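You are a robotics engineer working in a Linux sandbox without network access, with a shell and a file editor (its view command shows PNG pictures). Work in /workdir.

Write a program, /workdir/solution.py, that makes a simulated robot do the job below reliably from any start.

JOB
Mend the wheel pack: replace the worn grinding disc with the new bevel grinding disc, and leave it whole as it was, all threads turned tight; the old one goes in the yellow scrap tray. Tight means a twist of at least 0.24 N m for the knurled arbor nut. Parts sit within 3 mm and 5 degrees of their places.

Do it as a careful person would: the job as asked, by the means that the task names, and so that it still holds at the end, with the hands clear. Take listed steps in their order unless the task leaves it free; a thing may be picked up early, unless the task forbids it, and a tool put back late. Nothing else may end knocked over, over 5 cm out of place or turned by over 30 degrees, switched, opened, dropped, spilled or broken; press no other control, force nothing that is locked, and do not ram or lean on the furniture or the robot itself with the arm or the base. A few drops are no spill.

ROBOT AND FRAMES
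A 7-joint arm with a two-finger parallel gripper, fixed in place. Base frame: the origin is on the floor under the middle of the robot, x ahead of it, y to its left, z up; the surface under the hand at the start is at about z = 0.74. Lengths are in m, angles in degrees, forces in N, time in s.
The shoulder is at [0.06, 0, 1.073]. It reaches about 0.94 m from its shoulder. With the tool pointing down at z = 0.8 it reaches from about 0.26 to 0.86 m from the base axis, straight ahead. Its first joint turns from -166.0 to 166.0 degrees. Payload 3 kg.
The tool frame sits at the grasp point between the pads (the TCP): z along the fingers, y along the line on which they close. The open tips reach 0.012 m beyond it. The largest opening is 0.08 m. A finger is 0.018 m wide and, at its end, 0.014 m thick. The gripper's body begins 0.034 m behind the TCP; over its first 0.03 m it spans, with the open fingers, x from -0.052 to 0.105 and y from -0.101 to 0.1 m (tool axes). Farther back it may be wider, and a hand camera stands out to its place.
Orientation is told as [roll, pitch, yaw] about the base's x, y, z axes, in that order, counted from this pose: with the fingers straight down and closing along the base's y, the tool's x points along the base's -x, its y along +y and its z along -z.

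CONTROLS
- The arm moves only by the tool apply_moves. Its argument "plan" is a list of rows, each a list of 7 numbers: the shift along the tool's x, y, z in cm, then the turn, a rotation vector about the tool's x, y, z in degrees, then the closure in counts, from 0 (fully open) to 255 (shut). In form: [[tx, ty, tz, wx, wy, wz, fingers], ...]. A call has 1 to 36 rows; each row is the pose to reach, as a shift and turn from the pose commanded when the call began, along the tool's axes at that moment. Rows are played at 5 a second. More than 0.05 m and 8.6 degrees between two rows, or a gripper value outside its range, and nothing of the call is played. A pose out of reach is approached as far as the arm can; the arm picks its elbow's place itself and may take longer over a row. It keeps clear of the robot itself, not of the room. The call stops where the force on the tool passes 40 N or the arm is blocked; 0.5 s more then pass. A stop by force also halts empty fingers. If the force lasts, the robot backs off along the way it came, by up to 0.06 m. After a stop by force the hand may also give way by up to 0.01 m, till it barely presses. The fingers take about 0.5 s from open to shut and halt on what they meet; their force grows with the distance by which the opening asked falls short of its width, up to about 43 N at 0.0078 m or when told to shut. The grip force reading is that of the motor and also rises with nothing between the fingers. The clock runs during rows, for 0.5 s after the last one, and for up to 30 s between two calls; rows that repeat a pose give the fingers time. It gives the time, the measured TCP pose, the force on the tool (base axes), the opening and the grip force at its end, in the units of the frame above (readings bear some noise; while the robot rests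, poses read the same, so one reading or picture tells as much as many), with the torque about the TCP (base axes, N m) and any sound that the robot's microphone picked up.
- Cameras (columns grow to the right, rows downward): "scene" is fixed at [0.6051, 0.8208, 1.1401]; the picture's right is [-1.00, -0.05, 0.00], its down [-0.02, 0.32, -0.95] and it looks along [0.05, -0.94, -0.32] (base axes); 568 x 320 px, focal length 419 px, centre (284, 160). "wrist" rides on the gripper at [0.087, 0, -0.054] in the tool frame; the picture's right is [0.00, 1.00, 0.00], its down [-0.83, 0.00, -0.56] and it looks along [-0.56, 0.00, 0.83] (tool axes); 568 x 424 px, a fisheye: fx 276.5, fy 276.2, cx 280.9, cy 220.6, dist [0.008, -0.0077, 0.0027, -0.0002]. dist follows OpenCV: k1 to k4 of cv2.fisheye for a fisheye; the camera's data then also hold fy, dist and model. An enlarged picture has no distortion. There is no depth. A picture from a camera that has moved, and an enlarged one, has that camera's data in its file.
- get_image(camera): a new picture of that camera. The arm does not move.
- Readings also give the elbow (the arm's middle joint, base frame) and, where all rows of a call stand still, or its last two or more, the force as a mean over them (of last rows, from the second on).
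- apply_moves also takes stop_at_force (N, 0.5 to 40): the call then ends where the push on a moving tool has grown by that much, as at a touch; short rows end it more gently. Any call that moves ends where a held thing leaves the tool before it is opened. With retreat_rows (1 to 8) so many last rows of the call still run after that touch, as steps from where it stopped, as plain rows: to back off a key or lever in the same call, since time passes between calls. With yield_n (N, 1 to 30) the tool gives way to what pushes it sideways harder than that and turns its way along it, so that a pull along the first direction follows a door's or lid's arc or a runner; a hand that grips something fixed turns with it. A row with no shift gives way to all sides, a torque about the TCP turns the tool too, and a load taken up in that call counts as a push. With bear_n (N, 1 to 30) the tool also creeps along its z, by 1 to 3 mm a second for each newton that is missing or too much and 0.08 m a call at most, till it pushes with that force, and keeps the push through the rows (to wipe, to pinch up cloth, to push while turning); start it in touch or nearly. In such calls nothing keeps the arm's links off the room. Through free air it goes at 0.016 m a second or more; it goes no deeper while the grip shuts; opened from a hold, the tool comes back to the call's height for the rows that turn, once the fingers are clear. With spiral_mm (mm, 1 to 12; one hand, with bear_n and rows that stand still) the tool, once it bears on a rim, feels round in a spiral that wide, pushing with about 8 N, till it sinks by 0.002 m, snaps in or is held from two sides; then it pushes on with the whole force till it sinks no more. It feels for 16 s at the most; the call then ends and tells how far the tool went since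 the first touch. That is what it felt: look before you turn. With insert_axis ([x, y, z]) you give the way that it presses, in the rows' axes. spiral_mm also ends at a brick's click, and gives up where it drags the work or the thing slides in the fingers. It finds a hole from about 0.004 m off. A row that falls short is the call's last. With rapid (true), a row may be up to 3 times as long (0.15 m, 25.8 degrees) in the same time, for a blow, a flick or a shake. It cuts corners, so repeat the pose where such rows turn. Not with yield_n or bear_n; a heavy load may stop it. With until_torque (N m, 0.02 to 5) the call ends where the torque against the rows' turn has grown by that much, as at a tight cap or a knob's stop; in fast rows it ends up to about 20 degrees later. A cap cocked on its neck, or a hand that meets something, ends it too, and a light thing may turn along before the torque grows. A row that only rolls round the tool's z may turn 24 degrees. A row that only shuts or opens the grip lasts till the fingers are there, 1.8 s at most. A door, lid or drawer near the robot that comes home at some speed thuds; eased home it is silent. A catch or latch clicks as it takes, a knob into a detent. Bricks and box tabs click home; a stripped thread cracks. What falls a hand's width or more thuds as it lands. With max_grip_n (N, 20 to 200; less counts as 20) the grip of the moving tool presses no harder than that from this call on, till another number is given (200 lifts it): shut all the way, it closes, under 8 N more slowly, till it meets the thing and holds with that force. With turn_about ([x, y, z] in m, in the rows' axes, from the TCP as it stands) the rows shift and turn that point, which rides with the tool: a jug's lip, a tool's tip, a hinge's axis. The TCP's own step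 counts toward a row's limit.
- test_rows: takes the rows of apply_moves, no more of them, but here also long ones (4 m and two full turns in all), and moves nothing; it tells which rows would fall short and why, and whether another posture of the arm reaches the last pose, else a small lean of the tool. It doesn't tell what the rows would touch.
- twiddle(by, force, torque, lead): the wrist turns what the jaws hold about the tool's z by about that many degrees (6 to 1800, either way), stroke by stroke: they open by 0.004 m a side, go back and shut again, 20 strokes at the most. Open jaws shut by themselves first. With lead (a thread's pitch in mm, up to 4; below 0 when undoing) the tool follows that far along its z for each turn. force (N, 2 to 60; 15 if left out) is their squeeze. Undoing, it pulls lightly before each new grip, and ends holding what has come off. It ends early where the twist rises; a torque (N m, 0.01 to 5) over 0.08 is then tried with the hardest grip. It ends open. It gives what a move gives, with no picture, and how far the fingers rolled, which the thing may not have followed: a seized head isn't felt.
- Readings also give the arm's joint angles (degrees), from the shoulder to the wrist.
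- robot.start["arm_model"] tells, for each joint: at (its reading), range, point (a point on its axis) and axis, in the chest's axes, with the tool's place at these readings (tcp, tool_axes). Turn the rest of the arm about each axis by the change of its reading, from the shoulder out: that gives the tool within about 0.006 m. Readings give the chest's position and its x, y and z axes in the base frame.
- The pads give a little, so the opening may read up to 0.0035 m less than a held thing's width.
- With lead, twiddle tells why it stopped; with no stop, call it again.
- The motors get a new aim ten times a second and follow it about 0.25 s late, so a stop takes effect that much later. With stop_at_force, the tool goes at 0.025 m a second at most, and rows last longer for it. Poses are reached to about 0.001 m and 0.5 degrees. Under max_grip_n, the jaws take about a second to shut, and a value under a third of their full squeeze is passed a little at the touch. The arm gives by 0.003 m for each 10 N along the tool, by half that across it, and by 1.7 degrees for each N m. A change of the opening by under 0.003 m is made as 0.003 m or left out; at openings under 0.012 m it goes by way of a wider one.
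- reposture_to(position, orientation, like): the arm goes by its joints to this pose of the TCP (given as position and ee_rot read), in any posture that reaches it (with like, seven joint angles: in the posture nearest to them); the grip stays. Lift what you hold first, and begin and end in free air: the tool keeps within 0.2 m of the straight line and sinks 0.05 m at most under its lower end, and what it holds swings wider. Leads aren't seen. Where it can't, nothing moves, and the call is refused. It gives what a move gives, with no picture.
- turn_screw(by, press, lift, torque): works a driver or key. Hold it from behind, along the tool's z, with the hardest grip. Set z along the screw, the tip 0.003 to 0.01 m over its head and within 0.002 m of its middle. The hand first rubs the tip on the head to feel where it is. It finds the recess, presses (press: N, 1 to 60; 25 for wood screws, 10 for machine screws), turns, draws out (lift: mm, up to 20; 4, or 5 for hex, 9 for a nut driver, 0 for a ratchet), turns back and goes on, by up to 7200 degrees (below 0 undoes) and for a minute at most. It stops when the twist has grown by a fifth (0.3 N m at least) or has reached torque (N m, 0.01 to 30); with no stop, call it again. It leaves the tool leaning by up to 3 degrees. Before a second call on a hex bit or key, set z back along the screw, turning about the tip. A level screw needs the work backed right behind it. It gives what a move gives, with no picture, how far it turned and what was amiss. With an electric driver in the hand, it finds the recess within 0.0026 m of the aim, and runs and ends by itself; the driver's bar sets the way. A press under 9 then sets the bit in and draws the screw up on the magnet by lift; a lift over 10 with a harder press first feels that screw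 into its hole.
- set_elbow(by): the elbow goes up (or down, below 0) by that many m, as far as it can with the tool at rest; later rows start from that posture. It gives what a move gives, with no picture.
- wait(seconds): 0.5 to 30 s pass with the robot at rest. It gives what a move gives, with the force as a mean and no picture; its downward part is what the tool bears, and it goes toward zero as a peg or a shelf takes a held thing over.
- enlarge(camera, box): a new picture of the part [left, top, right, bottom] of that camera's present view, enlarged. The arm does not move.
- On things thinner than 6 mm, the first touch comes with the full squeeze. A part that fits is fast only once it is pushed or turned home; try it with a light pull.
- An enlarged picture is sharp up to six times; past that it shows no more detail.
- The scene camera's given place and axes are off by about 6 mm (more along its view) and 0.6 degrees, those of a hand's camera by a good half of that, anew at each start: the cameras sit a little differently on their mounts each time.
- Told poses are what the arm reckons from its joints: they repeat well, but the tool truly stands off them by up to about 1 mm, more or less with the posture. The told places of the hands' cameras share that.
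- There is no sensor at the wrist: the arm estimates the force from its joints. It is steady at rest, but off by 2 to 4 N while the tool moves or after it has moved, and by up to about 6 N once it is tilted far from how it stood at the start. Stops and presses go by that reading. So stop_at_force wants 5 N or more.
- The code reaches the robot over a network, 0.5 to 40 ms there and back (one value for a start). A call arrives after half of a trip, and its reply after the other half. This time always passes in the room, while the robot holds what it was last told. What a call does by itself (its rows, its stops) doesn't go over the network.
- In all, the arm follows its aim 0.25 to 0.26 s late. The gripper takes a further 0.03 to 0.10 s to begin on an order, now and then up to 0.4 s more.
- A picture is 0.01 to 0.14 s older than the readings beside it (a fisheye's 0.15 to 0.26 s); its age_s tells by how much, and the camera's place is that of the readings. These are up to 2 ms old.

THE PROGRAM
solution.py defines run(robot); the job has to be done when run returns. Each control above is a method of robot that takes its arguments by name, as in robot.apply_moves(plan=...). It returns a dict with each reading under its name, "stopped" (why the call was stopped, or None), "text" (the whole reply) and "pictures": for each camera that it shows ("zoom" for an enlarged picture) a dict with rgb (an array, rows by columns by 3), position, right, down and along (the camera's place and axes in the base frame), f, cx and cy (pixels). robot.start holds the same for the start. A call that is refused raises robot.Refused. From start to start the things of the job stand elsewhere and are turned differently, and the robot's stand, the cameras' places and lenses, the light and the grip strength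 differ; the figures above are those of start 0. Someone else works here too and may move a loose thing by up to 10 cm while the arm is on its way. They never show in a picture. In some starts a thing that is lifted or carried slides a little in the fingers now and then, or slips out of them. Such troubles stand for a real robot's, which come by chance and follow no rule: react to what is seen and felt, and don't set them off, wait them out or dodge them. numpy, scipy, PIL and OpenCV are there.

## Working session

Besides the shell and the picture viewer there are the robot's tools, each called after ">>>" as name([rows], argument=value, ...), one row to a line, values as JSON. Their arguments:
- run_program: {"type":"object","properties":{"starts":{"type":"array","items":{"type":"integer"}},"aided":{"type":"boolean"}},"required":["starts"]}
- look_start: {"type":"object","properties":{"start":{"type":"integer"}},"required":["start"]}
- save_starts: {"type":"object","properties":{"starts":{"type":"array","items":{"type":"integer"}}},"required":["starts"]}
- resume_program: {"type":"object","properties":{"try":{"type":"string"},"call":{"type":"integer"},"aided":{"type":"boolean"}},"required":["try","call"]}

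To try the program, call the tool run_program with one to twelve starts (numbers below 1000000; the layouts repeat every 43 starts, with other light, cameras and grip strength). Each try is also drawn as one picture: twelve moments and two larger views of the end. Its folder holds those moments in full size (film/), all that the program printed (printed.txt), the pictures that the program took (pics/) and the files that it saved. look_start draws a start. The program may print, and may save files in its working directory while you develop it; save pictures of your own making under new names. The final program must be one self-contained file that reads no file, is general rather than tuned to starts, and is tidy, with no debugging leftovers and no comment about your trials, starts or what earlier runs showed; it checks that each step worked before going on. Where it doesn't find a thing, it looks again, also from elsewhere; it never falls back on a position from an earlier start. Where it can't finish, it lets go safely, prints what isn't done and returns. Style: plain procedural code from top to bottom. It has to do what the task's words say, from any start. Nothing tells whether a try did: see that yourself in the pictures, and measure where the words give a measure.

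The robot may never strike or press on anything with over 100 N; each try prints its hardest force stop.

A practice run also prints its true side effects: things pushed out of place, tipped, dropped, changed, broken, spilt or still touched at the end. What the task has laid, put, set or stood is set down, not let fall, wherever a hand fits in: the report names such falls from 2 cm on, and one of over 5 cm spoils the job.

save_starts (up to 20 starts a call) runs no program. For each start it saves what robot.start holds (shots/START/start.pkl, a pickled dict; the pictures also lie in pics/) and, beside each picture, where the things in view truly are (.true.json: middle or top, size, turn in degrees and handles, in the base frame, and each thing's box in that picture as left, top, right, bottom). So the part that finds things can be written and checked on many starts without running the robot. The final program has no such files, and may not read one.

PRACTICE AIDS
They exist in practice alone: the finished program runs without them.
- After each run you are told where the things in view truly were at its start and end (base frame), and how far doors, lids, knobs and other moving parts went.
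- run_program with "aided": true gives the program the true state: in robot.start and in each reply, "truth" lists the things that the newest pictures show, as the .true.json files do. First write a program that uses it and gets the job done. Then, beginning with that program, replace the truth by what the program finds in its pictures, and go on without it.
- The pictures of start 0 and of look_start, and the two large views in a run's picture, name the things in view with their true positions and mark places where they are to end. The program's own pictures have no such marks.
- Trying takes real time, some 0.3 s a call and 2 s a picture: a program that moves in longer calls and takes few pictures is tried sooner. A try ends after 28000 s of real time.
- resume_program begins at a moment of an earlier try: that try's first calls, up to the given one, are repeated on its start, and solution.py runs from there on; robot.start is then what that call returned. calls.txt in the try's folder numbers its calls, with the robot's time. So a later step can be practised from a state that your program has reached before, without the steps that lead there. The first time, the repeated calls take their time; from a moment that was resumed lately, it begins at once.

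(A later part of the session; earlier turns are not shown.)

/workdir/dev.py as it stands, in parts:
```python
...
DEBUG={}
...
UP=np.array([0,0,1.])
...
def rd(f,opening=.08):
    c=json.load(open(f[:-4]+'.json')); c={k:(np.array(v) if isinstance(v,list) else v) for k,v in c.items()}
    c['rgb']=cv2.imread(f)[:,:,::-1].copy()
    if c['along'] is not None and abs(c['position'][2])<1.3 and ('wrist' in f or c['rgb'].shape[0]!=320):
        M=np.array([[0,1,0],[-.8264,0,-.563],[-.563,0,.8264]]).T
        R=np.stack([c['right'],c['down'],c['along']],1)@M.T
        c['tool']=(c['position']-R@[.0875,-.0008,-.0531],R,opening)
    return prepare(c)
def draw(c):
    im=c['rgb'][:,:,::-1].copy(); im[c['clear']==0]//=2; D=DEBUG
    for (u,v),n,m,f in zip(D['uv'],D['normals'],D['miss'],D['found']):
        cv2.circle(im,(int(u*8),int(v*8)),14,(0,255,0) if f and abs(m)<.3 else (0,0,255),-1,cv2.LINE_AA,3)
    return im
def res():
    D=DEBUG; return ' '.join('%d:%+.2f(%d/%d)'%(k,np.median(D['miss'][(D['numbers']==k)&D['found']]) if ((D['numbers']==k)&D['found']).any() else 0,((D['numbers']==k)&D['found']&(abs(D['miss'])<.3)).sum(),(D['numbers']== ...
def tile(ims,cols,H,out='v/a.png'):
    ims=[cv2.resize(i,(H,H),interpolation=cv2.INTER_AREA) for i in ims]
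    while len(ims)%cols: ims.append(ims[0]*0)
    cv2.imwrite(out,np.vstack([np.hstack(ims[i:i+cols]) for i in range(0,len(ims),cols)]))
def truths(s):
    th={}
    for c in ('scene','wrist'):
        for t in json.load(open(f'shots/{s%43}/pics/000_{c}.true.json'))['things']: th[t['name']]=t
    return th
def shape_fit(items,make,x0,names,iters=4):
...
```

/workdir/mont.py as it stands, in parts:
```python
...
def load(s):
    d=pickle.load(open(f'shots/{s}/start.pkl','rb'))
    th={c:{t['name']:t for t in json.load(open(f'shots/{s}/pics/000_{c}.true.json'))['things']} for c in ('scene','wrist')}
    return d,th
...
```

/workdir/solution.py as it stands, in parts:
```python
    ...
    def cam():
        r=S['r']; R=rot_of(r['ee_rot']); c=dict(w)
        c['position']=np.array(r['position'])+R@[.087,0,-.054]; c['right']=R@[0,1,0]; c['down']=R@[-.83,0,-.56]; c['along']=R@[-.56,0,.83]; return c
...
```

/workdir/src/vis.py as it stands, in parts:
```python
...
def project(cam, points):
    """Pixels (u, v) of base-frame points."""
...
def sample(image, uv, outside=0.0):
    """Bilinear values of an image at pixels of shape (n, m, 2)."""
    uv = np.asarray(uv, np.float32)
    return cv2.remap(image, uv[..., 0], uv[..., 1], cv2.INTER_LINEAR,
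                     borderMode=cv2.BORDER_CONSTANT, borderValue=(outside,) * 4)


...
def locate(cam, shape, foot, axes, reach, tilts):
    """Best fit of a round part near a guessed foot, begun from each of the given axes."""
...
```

View /workdir/v/a.png

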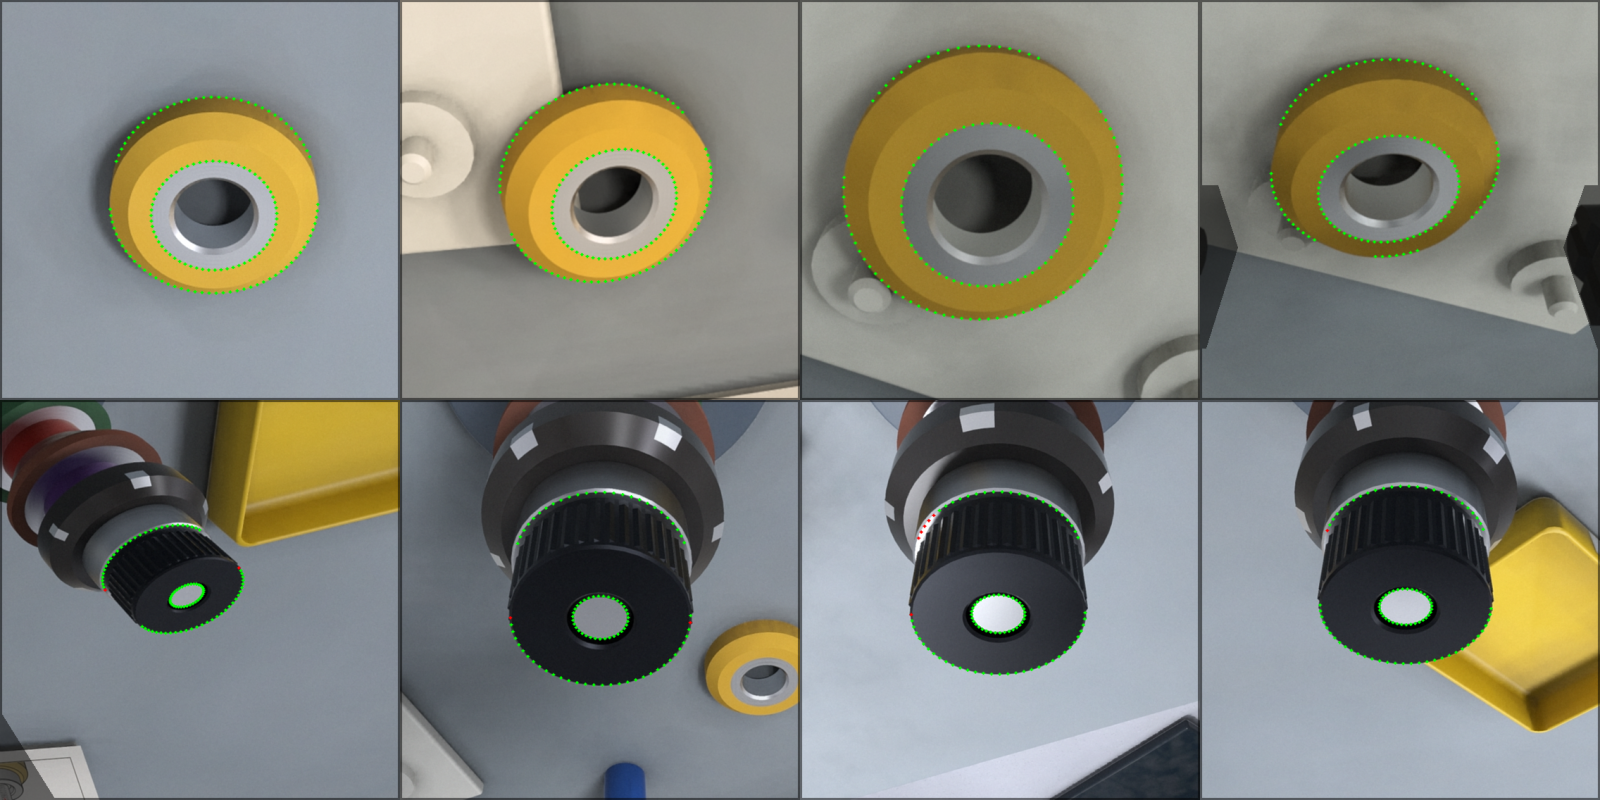

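```bash
cd /workdir; cat > t3.py <<'E'
from dev import *
def nut(x):
    r,zt,rb,rs=np.array(x)*1e-3
    return dict(rings=[(r,zt,(0,90),'grey',1),(rb,0.0005,(-90,0),'grey',1),(rs,.016,(90,),'grey',-1)],covers=[])
DISC=dict(rings=[(.027,0,(-90,0),'blue',1),(.027,.0086,(0,46),'blue',1),(.0213,.014,(46,90),'blue',1),(.0161,.014,(90,),'blue',-1)],covers=[])
items=[];S=(28,30,32,36,41,42,17,10)
for s in S:
  for k in ('008','010','013','015','018'):
    items.append((rd(f'runs/010_start{s}/pics/{k}_zoom.png'),np.array(truths(s)['knurled arbor nut']['centre'])*[1,1,0]+[0,0,.888],UP,False))
def corrected(c,y):
    c=dict(c); p,R,o=c['tool']; Q=R@Rotation.from_rotvec(np.radians(y[3:6])).as_matrix()@R.T
    c['position']=c['position']+R@y[:3]*1e-3
    for k in ('right','down','along'): c[k]=Q@c[k]
    return c
for rb in (17,16.6):
  x,poses=shape_fit(items[:20:2],lambda x:nut(np.r_[x[0],x[1],rb,x[2]]),[16.1*rb/17,16.5,4.9],['r','zt','rs'],2)
  sh=nut([x[0],x[1],rb,x[2]])
  for i,s in enumerate(S):
    V=[]
    for c,f0,_,_ in items[5*i:5*i+5]:
        f,a,q=locate(c,sh,f0,[UP],.016,False); top=f+[0,0,.016]; V.append((c,project(c,top),np.linalg.norm(top-c['position'])))
    def fun(y):
        P=np.r_[y[6:8]*1e-3+f0[:2],.904]; out=[]
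        for c,uv,d in V:
            out.append((project(corrected(c,y),P)-uv)/c['f']*d*1e3/.25)
        return np.concatenate(out+[y[:3]/4,y[3:6]/.4])
    o=optimize.least_squares(fun,np.zeros(8)); y=o.x
    P=np.r_[y[6:8]*1e-3+f0[:2],.904]
    sc=[d/np.linalg.norm(P-corrected(c,y)['position']) for c,uv,d in V]
    c=corrected(rd(f'runs/010_start{s}/pics/021_zoom.png'),y); D=np.array(truths(s)['bevel grinding disc']['centre'])
    f,a,q=locate(c,DISC,D-[0,0,.007],[UP],.012,True)
    print(s,y.round(1),'res',(o.fun[:10]*.25).round(1),'scale',np.round(sc,3),'disc err',((f+.007*a-D)*1e3).round(1),np.degrees(np.arccos(a[2])).round(1))
E
python3 t3.py
```

```text
{'r': 16.07, 'zt': 16.57, 'rs': 4.92} mad 0.042
{'r': 16.07, 'zt': 16.58, 'rs': 4.92} mad 0.042
28 [ 1.8  0.3 -3.2 -0.2 -0.   0.3 -0.   0.7] res [-0.   0.   0.1 -0.2 -0.  -0.2  0.1  0.2 -0.2  0.2] scale [0.966 0.975 0.98  0.981 0.982] disc err [-1.1  3.7 -2.9] 0.4
30 [-0.1  0.9 -3.9  0.5  0.1  0.3 -1.7 -0.4] res [-0.   0.  -0.1  0.   0.1 -0.4 -0.  -0.2  0.1  0.6] scale [0.961 0.963 0.967 0.964 0.971] disc err [-0.4  0.  -1.7] 13.5
32 [ 1.7  0.2 -0.9  0.1  0.2 -0.1 -1.7 -0.3] res [-0.  -0.   0.1 -0.1 -0.1 -0.1  0.1  0.1 -0.   0.1] scale [0.961 0.955 0.959 0.959 0.958] disc err [-1.9 -0.2 -0.3] 0.1
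36 [-0.4 -1.8  2.8  0.3  0.1  0.7  0.3  0.6] res [-0.   0.   0.1 -0.3  0.1  0.1  0.2  0.1 -0.3  0.1] scale [0.956 0.929 0.928 0.928 0.925] disc err [-1.7 -1.6  2.3] 14.9
41 [-3.7 -0.5  3.4 -0.1 -0.2 -0.  -1.3  0.5] res [ 0.   0.  -0.1  0.2  0.1  0.  -0.1 -0.1  0.1 -0.1] scale [0.963 0.957 0.96  0.96  0.958] disc err [0.  0.6 0.2] 11.9
42 [-5.4  3.5  0.7 -0.3 -0.2  0.  -0.5 -1.4] res [ 0.   0.   0.2  0.1 -0.1 -0.1 -0.   0.2 -0.  -0.2] scale [0.966 0.963 0.958 0.955 0.956] disc err [-1.1 -1.4  0.7] 0.2
17 [-0.7  0.9 -1.8  0.2  0.2  0.   1.7 -1. ] res [-0.  -0.   0.1 -0.2  0.1  0.   0.1  0.1 -0.3  0.1] scale [0.963 0.956 0.955 0.954 0.955] disc err [ 1.8 -0.6  1. ] 9.3
10 [ 2.1  0.1 -6.4 -0.1  0.1 -0.1  0.7 -0.8] res [ 0.  -0.  -0.  -0.1  0.   0.1  0.1 -0.1 -0.1  0.1] scale [0.965 0.956 0.958 0.955 0.958] disc err [1.  0.2 0.1] 6.9
{'r': 15.83, 'zt': 16.56, 'rs': 4.84} mad 0.046
{'r': 15.83, 'zt': 16.56, 'rs': 4.84} mad 0.047
28 [ 1.8  0.3 -3.1 -0.2 -0.   0.3 -0.   0.7] res [-0.   0.   0.1 -0.2 -0.  -0.2  0.1  0.2 -0.2  0.2] scale [0.953 0.961 0.966 0.967 0.968] disc err [-1.   3.8 -2.9] 0.4
30 [-0.1  0.9 -3.8  0.5  0.1  0.3 -1.7 -0.4] res [-0.   0.  -0.1  0.   0.1 -0.4 -0.  -0.2  0.1  0.6] scale [0.949 0.948 0.953 0.95  0.956] disc err [-0.4  0.1 -1.8] 13.5
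32 [ 1.6  0.2 -0.9  0.1  0.2 -0.1 -1.7 -0.3] res [-0.  -0.   0.1 -0.1 -0.1 -0.1  0.1  0.1 -0.   0.1] scale [0.948 0.941 0.945 0.945 0.944] disc err [-1.9 -0.2 -0.3] 0.1
36 [-0.4 -1.8  2.8  0.3  0.1  0.7  0.3  0.6] res [-0.   0.   0.1 -0.3  0.1  0.1  0.2  0.1 -0.3  0.1] scale [0.943 0.915 0.914 0.914 0.912] disc err [-1.7 -1.6  2.3] 14.9
41 [-3.7 -0.5  3.4 -0.1 -0.2 -0.1 -1.3  0.5] res [ 0.   0.  -0.1  0.2  0.1  0.  -0.1 -0.1  0.1 -0.1] scale [0.95  0.941 0.945 0.946 0.943] disc err [0.  0.6 0.2] 11.9
42 [-5.4  3.5  0.7 -0.3 -0.2 -0.  -0.5 -1.4] res [ 0.   0.   0.2  0.1 -0.1 -0.1 -0.   0.2 -0.  -0.2] scale [0.953 0.948 0.943 0.941 0.942] disc err [-1.1 -1.4  0.7] 0.2
17 [-0.7  0.9 -1.8  0.2  0.2  0.   1.7 -1. ] res [-0.  -0.   0.1 -0.2  0.1  0.   0.1  0.1 -0.3  0.1] scale [0.951 0.941 0.94  0.94  0.941] disc err [ 1.8 -0.5  1. ] 9.3
10 [ 2.1  0.1 -6.3 -0.1  0.1 -0.1  0.7 -0.8] res [ 0.  -0.  -0.  -0.1  0.   0.1  0.1 -0.1 -0.1  0.1] scale [0.951 0.941 0.943 0.94  0.943] disc err [1.  0.2 0.1] 6.9
```

```bash
cd /workdir; cat > t4.py <<'E'
from dev import *
exec(open('t3.py').read().split('for rb in')[0].split('\n',1)[1])
sh=nut([16.07,16.58,17,4.92]); rows={0:[],1:[],2:[]}
for i,s in enumerate(S):
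    if s in (28,30,36): continue
    V=[]
    for c,f0,_,_ in items[5*i:5*i+5]:
        f,a,q=locate(c,sh,f0,[UP],.016,False); top=f+[0,0,.016]; D=dict(DEBUG); V.append((c,project(c,top),np.linalg.norm(top-c['position']),D))
    def fun(y):
        P=np.r_[y[6:8]*1e-3+f0[:2],.904]
        return np.concatenate([(project(corrected(c,y),P)-uv)/c['f']*d*1e3/.25 for c,uv,d,_ in V]+[y[:3]/4,y[3:6]/.4])
    y=optimize.least_squares(fun,np.zeros(8)).x
    for c,uv,d,D in V[1:]:
        c=corrected(c,y); ray=lambda p:np.outer((p[:,0]-c['cx'])/c['f'],c['right'])+np.outer((p[:,1]-c['cy'])/c['f'],c['down'])+c['along']
        d=ray(uv[None])[0]; P=c['position']+d*(.904-c['position'][2])/d[2]
        pts=D['uv']+D['normals']*(D['miss']*D['pixel'])[:,None]
        for k in range(3):
            for d in ray(pts[(D['numbers']==k)&D['found']]): rows[k].append(np.r_[c['position']-P,d])
for k in range(3):
    M=np.array(rows[k])
    def fun(x):
        t=(x[1]*1e-3-.016-M[:,2])/M[:,5]; return np.linalg.norm(M[:,:2]+t[:,None]*M[:,3:5],axis=1)*1e3-x[0]
    o=optimize.least_squares(fun,[16,16],loss='cauchy',f_scale=.1); print(k,o.x,np.median(abs(o.fun)))
A=np.array([.619,.014,0]); P='runs/007_start0/pics/%s_zoom.png'
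def stud(z): return [(.0065,h-z) for h in np.arange(.884,.9041,.003)]+[(.0105,h-z) for h in np.arange(.862,.8831,.003)]
def flange(x,cov=[]):
    rt,zt,ri,zb=np.array(x)*1e-3
    return dict(rings=[(.0185,zb,(-90,0),'grey',0),(rt,zt,(0,90),'grey',0),(.018,.012,(0,),'grey',0),(ri,.012,(90,),'grey',0)],covers=cov)
its=[(rd(P%'053'),np.array([.501,-.131,.74]),UP,False),(rd(P%'038',.0547),A+[0,0,.876],UP,False),(rd(P%'045',.0355),A+[0,0,.932],UP,False)]
ims=[]
for c,f,a,_ in its:
    f,a,q=locate(c,flange([18.3,11.8,11.4,0]),f,[UP],.008,False); print(f,q,res()); ims.append(draw(c))
def worn(x):
    return dict(rings=[(.027,0,(-90,0),'grey',0),(.027,.0086,(0,46),'grey',0),(.0213,.014,(46,90),'grey',0),(.0161,.014,(90,),'grey',-1)],covers=x)
for c,f,cv in ((rd(P%'057'),A+[0,0,.862],stud(.862)),(rd(P%'063',.0525),A+[0,0,.934],[])):
    f,a,q=locate(c,worn(cv),f,[UP],.008,True); print(f,a,q,res()); ims.append(draw(c))
N=dict(rings=[(.0168,.017,(0,90),'grey',1),(.0172,0,(-90,0),'grey',1),(.0066,.017,(90,),'grey',1)],covers=[])
for c,f in ((rd(P%'034',.0547),np.array([.5,-.05,.74])),(rd(P%'026',.0326),A+[0,0,.93])):
    f,a,q=locate(c,N,f,[UP],.008,True); print(f,a,q,res()); ims.append(draw(c))
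B=dict(rings=[(.016,.062,(90,),'blue',-1),(.028,.044,(0,90),'red',-1),(.028,.040,(-45,0),'red',-1),(.0051,.104,(90,),'grey',0)],covers=stud(.8)+[(.0165,h) for h in np.arange(.046,.0621,.004)])
c=rd(P%'063',.0525); f,a,q=locate(c,B,A+[0,0,.8],[UP],.008,False); print(f,a,q,res()); ims.append(draw(c))
tile(ims,4,420)
E
python3 t4.py
```

```text
0 [16.7887 16.6117] 0.06545557255496703
1 [17.9042  0.0805] 0.048727473795903364
2 [ 5.142  15.9918] 0.047081259785686225
[ 0.4988 -0.1342  0.7416] 0.9130434782608695 0:-0.09(27/27) 1:-0.03(36/36) 2:+0.08(17/24) 3:+0.10(46/51)
[0.6163 0.0107 0.8777] 0.7028985507246377 0:-0.28(14/27) 1:+0.01(28/36) 2:-0.01(15/24) 3:+0.06(40/51)
[0.6177 0.011  0.9337] 0.8803418803418803 0:-0.18(22/24) 1:+0.03(22/24) 2:+0.07(17/18) 3:+0.04(42/51)
[0.6162 0.0112 0.8647] [-0.0061  0.0033  1.    ] 0.9035087719298246 0:+0.08(17/21) 1:+0.02(34/41) 3:-0.03(52/52)
[0.6168 0.0107 0.9361] [-0.0076 -0.0049  1.    ] 1.0 0:-0.03(31/31) 2:+0.08(27/27) 3:+0.02(62/62)
[ 0.4991 -0.0529  0.7402] [-0.0111 -0.006   0.9999] 0.71 0:+0.04(29/34) 1:-0.01(25/27) 2:-0.30(17/39)
[0.6185 0.0111 0.9303] [0.0009 0.0212 0.9998] 0.7790697674418605 0:-0.02(21/23) 1:-0.02(24/24) 2:+0.05(22/39)
[0.6163 0.0107 0.8013] [0. 0. 1.] 0.5677966101694916 0:+0.10(22/46) 1:-0.06(36/36) 3:-0.32(9/36)
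```

View /workdir/v/a.png

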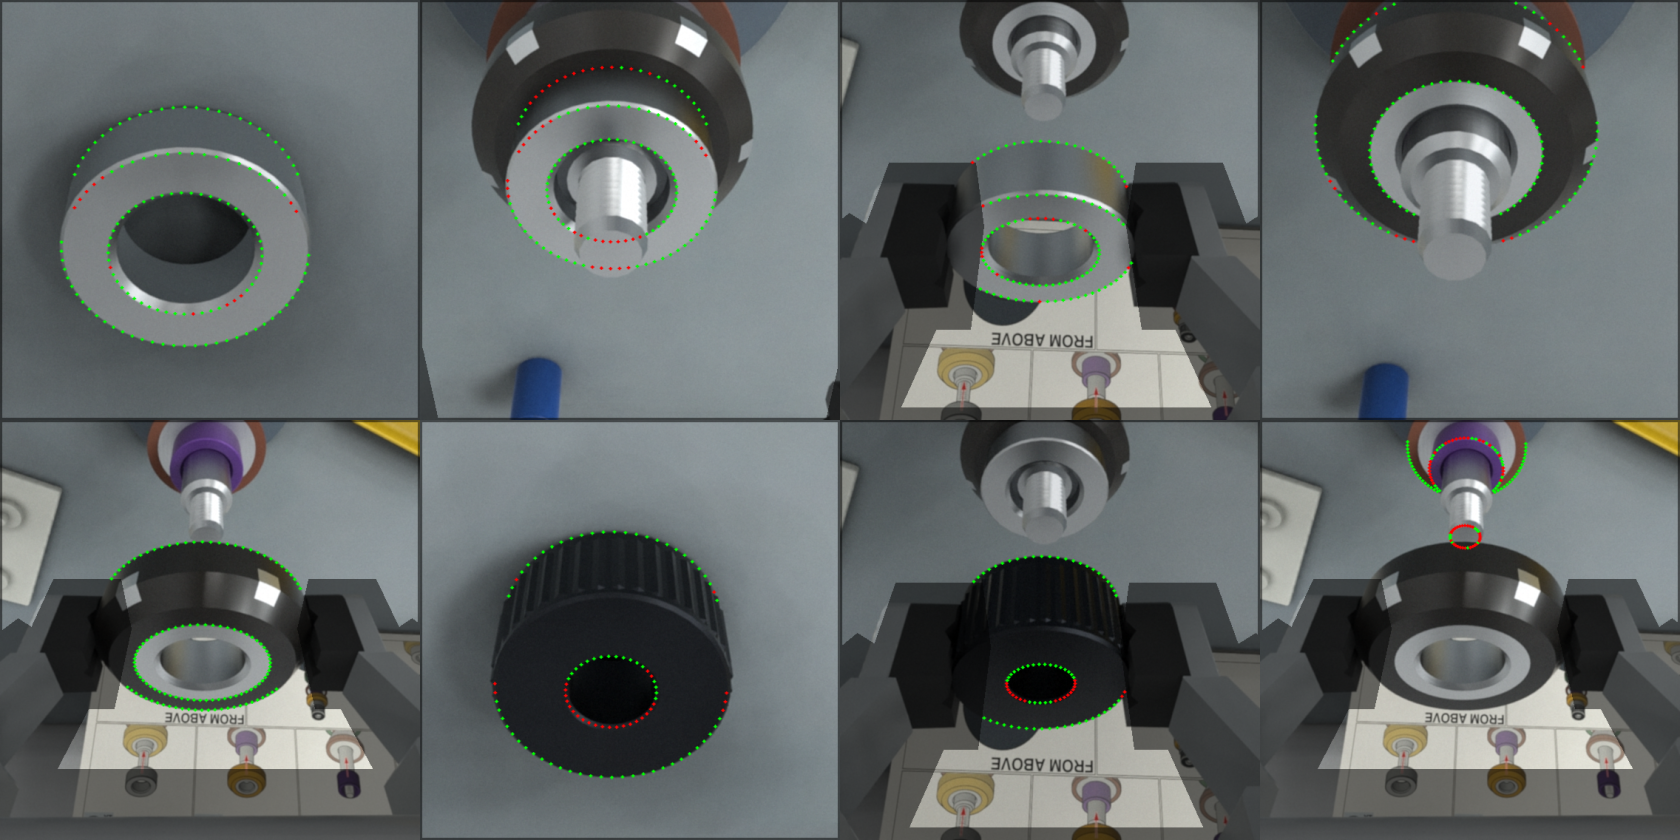

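```bash
cd /workdir
cat > t5.py <<'E'
from dev import *
ims=[]
for s in (28,30,32,36):
    A=np.array(truths(s)['grinding arbor']['centre']); t=np.arange(-.45,.45,.002)
    G=np.stack(np.broadcast_arrays(A[0]+t[:,None],A[1]+t[None,:],.74),-1); Ls=[]
    for k in ('002','005','007'):
        c=rd(f'runs/010_start{s}/pics/{k}_wrist.png'); uv=project(c,G); ok=sample(c['clear'],uv)>0
        Ls.append(np.where(ok[...,None],np.stack([sample(c[n],uv) for n in ('grey','red','blue')],-1),np.nan))
        if k=='005': ims.append(sample(c['rgb'],uv)[:,:,::-1]*ok[...,None])
    L=np.array(Ls); m=np.nanmedian(L,0)
    ims.append(np.uint8(np.clip(np.nan_to_num(np.stack([128+m[...,0]*200,128+m[...,0]*200+(m[...,1]-m[...,2])*0,128+(m[...,1]-m[...,2])*500],-1)),0,255)))
tile(ims,4,420)
E
python3 -W ignore t5.py
```

```text
Traceback (most recent call last):
  File "/workdir/t5.py", line 7, in <module>
    c=rd(f'runs/010_start{s}/pics/{k}_wrist.png'); uv=project(c,G); ok=sample(c['clear'],uv)>0
  File "/workdir/dev.py", line 10, in rd
    c=json.load(open(f[:-4]+'.json')); c={k:(np.array(v) if isinstance(v,list) else v) for k,v in c.items()}
                ~~~~^^^^^^^^^^^^^^^^
FileNotFoundError: [Errno 2] No such file or directory: 'runs/010_start32/pics/005_wrist.json'
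```

View /workdir/v/a.png

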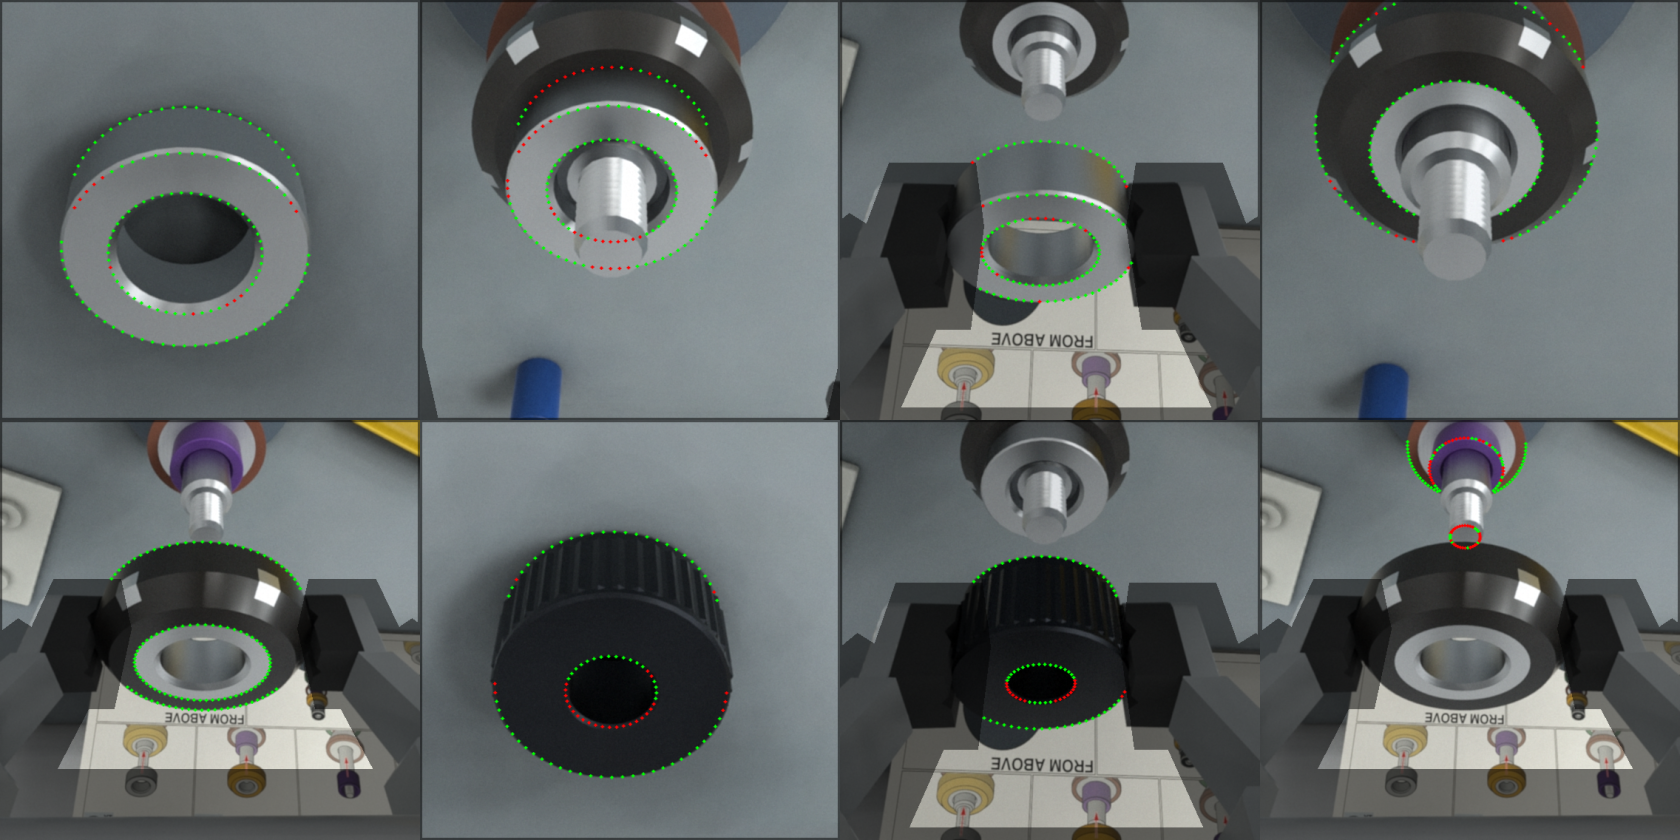

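```bash
cd /workdir; cat > t5.py <<'E'
from dev import *
ims=[]
for s in (28,30,32,36):
    A=np.array(truths(s)['grinding arbor']['centre']); t=np.arange(-.45,.45,.002)
    G=np.stack(np.broadcast_arrays(A[0]+t[:,None],A[1]+t[None,:],.74),-1); Ls=[]
    for k,f in enumerate(sorted(glob.glob(f'runs/010_start{s}/pics/*wrist.png'))[1:4]):
        c=rd(f); uv=project(c,G); ok=sample(c['clear'],uv)>0
        Ls.append(np.where(ok[...,None],np.stack([sample(c[n],uv) for n in ('grey','red','blue')],-1),np.nan))
        if k==1: ims.append(sample(c['rgb'],uv)[:,:,::-1]*ok[...,None])
    L=np.array(Ls); m=np.nanmedian(L,0)
    ims.append(np.uint8(np.clip(np.nan_to_num(np.stack([128+m[...,0]*200,128+m[...,0]*200+(m[...,1]-m[...,2])*0,128+(m[...,1]-m[...,2])*500],-1)),0,255)))
tile(ims,4,420,'v/b.png')
E
python3 -W ignore t5.py
```

```text
(no output)
```

View /workdir/v/b.png

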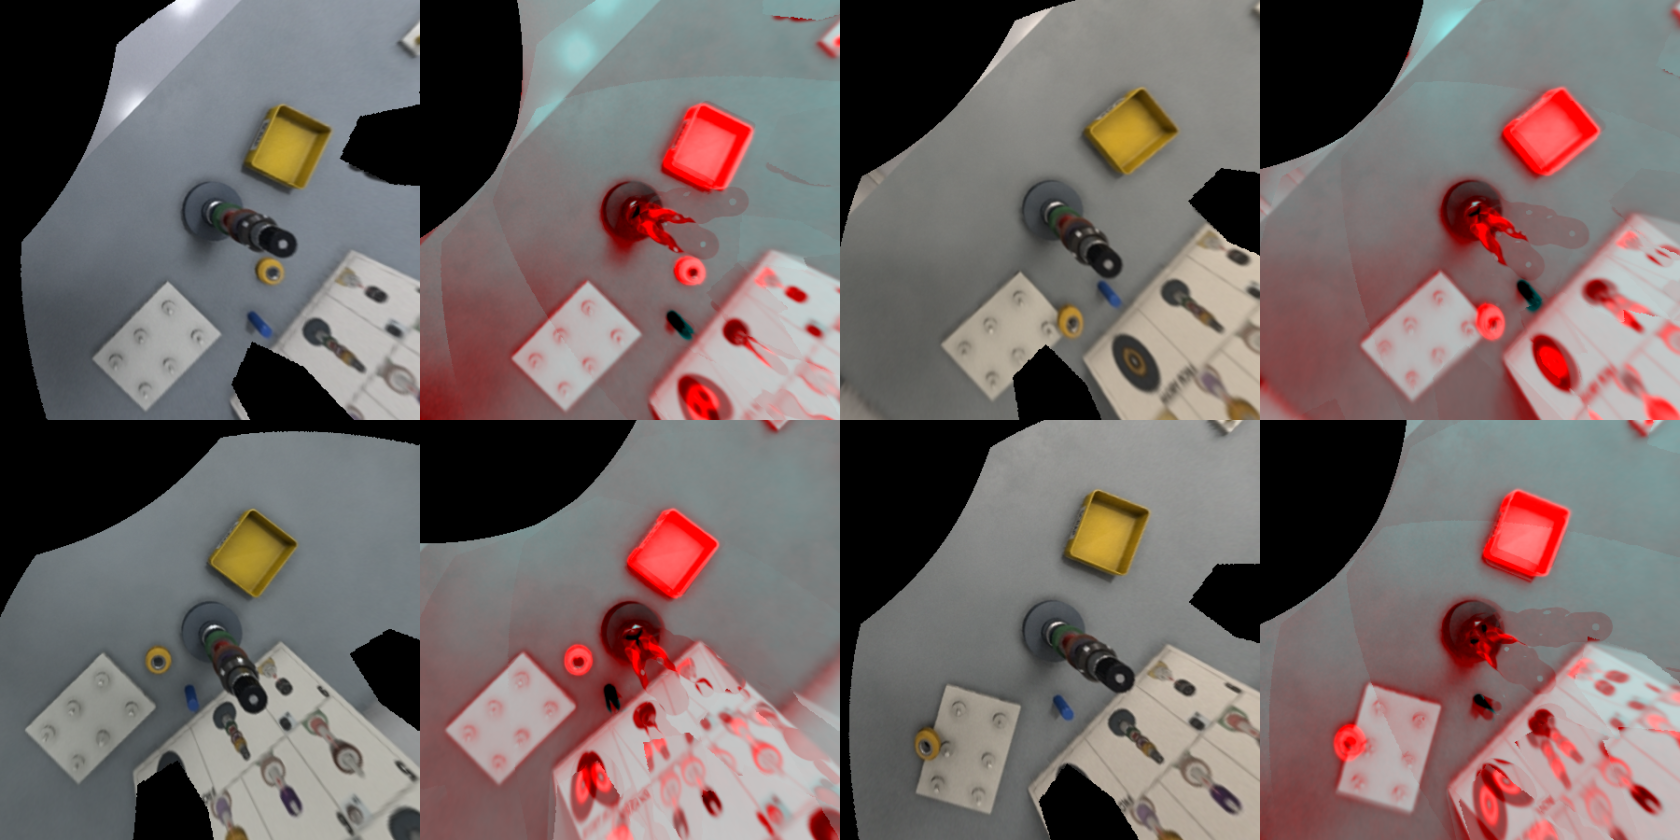

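```bash
cd /workdir; cat > src/map.py <<'E'
# ---------------------------------------------------------------- the table from above

def ground(middle, z, half=0.5):
    """A square grid of points at height z, CELL apart."""
    ticks = np.arange(-half, half + 1e-6, CELL)
    return np.stack(np.broadcast_arrays(middle[0] + ticks[None, :], middle[1] + ticks[:, None], z), -1)


def from_above(cam, channel, grid):
    """A channel of the picture laid on a grid; NaN where the grid isn't seen."""
    uv = project(cam, grid)
    return np.where(sample(cam["clear"], uv) > 0, sample(cam[channel], uv), np.nan).astype(np.float32)


def match_sides(views, grid, sides, angles, cap):
    """Best place for a set of straight edges: (middle, angle, score from 0 to 1).

    A side is (axis of its normal, offset along it, its middle, its length, weight) in the thing's
    own axes; the weight is above 0 where the view rises along that axis.
    """
    slopes = []
    for view in views:
        slopes.append([np.roll(view, -2, axis) - np.roll(view, 2, axis) for axis in (1, 0)])
    seen = np.isfinite(slopes).all(1, keepdims=True)
    slopes = np.where(seen, slopes, 0)
    slopes *= np.minimum(1, cap / (np.linalg.norm(slopes, axis=1, keepdims=True) + 1e-6)) / cap
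    gx, gy = np.float32(slopes.sum(0) / np.maximum(seen.sum(0), 1))
    size = len(grid)
    centre = (size - 1) / 2
    full = sum(abs(w) * length for _, _, middle, length, w in sides if middle == 0)

    def best_at(angle):
        c, s = np.cos(np.radians(angle)), np.sin(np.radians(angle))
        back = np.array([[c, -s, centre * (1 - c + s)], [s, c, centre * (1 - s - c)]])
        turned = [cv2.warpAffine(np.float32(g), back, (size, size), flags=cv2.INTER_LINEAR | cv2.WARP_INVERSE_MAP)
                  for g in (c * gx + s * gy, c * gy - s * gx)]
        score = 0
        for axis, offset, middle, length, weight in sides:
            cells = int(length / CELL) | 1
            line = cv2.blur(turned[axis], (cells, 1) if axis else (1, cells), borderType=cv2.BORDER_CONSTANT)
            shift = (middle, offset) if axis else (offset, middle)
            move = np.array([[1, 0, -shift[0] / CELL], [0, 1, -shift[1] / CELL]])
            score = score + weight * length / full * cv2.warpAffine(line, move, (size, size))
        _, top, _, (u, v) = cv2.minMaxLoc(cv2.GaussianBlur(score, (0, 0), 1.0))
        return grid[0, 0, :2] + CELL * (back @ (u, v, 1)), angle, top

    rough = max((best_at(angle) for angle in angles), key=lambda found: found[2])
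    return max((best_at(rough[1] + d) for d in np.arange(-2, 2.1, 0.5)), key=lambda found: found[2])


def rectangle(length, width):
    """The sides of a rectangle that is brighter than its ground."""
    return [(0, -length / 2, 0, width, 1), (0, length / 2, 0, width, -1),
            (1, -width / 2, 0, length, 1), (1, width / 2, 0, length, -1)]
E
cat > t6.py <<'E'
from dev import *
CELL=.002
exec(open('src/map.py').read())
ims=[]
for s in (28,30,32,36,41,42,17,10):
    T={}
    for d in pickle.load(open(f'runs/010_start{s}/data.pkl','rb')):
        for t in d[-1] or []: T[t['name']]=t
    if s==17: print({n:T[n] for n in ('peg board','leaflet','blue sealing cap','scrap tray')})
    A=np.array(truths(s)['grinding arbor']['centre']); cams=[rd(f) for f in sorted(glob.glob(f'runs/010_start{s}/pics/*wrist.png'))[1:4]]
    t0=time.time(); G=ground(A,.746); b=match_sides([from_above(c,'grey',G) for c in cams],G,rectangle(*T['peg board']['size'][:2]) if 0 else rectangle(.23,.16),range(0,180,3),.25)
    G=ground(A,.762); t=match_sides([-from_above(c,'blue',G) for c in cams],G,rectangle(.14,.12),range(0,180,4),.6)
    G=ground(A,.742); az=np.degrees(np.arctan2(A[1],A[0]-.06))
    l=match_sides([from_above(c,'grey',G) for c in cams],G,[(0,0,0,.40,1),(0,0,.27,.12,-2),(0,0,-.27,.12,-2)],np.arange(az-60,az+60,2),.25)
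    print(s,round(time.time()-t0,1))
    for n,x in (('peg board',b),('scrap tray',t),('leaflet',l)):
        e=(x[0]-T[n]['centre'][:2]) if n in T else np.zeros(2); a=np.radians(x[1])
        print('   ',n,x[0],round(x[1],1),round(x[2],2),(np.array([e@[np.cos(a),np.sin(a)],e@[-np.sin(a),np.cos(a)]])*1e3).round(0),T.get(n,{}).get('yaw'))
    a=np.radians(b[1]); tx=np.arange(-.14,.14,.0007); P=np.stack(np.broadcast_arrays(b[0][0]+tx[None]*np.cos(a)-tx[:,None]*np.sin(a),b[0][1]+tx[None]*np.sin(a)+tx[:,None]*np.cos(a),.754),-1)
    c=rd(sorted(glob.glob(f'runs/010_start{s}/pics/*wrist.png'))[3]); im=sample(c['rgb'],project(c,P))[:,:,::-1].copy()
    for x in (-.07,0,.07):
        for y in (-.04,.04): cv2.circle(im,(int((x+.14)/.0007),int((y+.14)/.0007)),20,(0,0,255),1)
    ims.append(im)
tile(ims,4,300,'v/b.png')
E
python3 -W ignore t6.py
```

```text
28 1.1
    peg board [0.6333 0.4803] 135.5 0.89 [6. 1.] -45.0
    scrap tray [0.2138 0.744 ] 154.5 0.76 [-1.  5.] -27.0
    leaflet [0.5924 0.7677] 50.8 0.92 [-100.    5.] -39.0
30 1.2
    peg board [0.7817 0.3731] 133.0 0.75 [7. 4.] -47.0
    scrap tray [0.3501 0.6245] 128.5 0.79 [-0.  4.] -50.0
    leaflet [0.678  0.6798] 47.2 0.79 [-100.    5.] -42.0
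32 1.1
    peg board [0.847  0.1222] 134.5 0.91 [2. 3.] -45.0
    scrap tray [0.4968 0.4548] 142.5 0.85 [0. 0.] -37.0
    leaflet [0.7371 0.3884] 60.5 0.73 [-118.  117.] -48.0
36 1.3
    peg board [0.7834 0.4638] 164.5 0.76 [ 1. -2.] -16.0
    scrap tray [0.3353 0.7433] 159.0 0.76 [ 3. -1.] -21.0
    leaflet [0.7167 0.7421] 45.7 0.82 [-90.   6.] -44.0
41 1.4
    peg board [0.7996 0.3674] 144.5 0.82 [-1.  2.] -35.0
    scrap tray [0.4541 0.7952] 156.5 0.78 [0. 2.] -24.0
    leaflet [0.624  0.5935] 54.9 1.0 [-269.   51.] -42.0
42 1.3
    peg board [0.7091 0.3944] 134.5 0.79 [-8.  8.] -45.0
    scrap tray [0.3229 0.693 ] 121.0 0.8 [-12.   6.] -60.0
    leaflet [0.5701 0.8389] 107.8 0.72 [27. 88.] -45.0
{'peg board': {'name': 'peg board', 'centre': [0.628, 0.38, 0.752], 'size': [0.232, 0.162, 0.024], 'yaw': -43.0, 'tilt': 0, 'foot_top_z': [0.74, 0.764]}, 'leaflet': {'name': 'leaflet', 'centre': [0.649, 0.84, 0.873], 'size': [0.42, 0.193, 0.265], 'yaw': -43.0, 'tilt': 0, 'foot_top_z': [0.74, 1.005]}, 'blue sealing cap': {'name': 'blue sealing cap', 'centre': [0.617, 0.652, 0.758], 'size': [0.023, 0.023, 0.037], 'yaw': -55.0, 'tilt': 0, 'foot_top_z': [0.74, 0.777]}, 'scrap tray': {'name': 'scrap tray', 'centre': [0.313, 0.618, 0.754], 'size': [0.14, 0.12, 0.028], 'yaw': -42.0, 'tilt': 0, 'foot_top_z': [0.74, 0.768]}}
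17 1.6
    peg board [0.6299 0.3783] 136.5 0.88 [-3. -0.] -43.0
    scrap tray [0.316  0.6158] 139.0 0.85 [-4. -0.] -42.0
    leaflet [0.5905 0.7686] 46.2 0.81 [-92.  -7.] -43.0
10 1.5
    peg board [0.6464 0.2125] 136.0 0.88 [-1.  0.] -44.0
    scrap tray [0.4421 0.6444] 112.5 0.75 [-11.   1.] -67.0
    leaflet [0.6173 0.132 ] 45.1 0.83 [-442. -214.] -45.0
```

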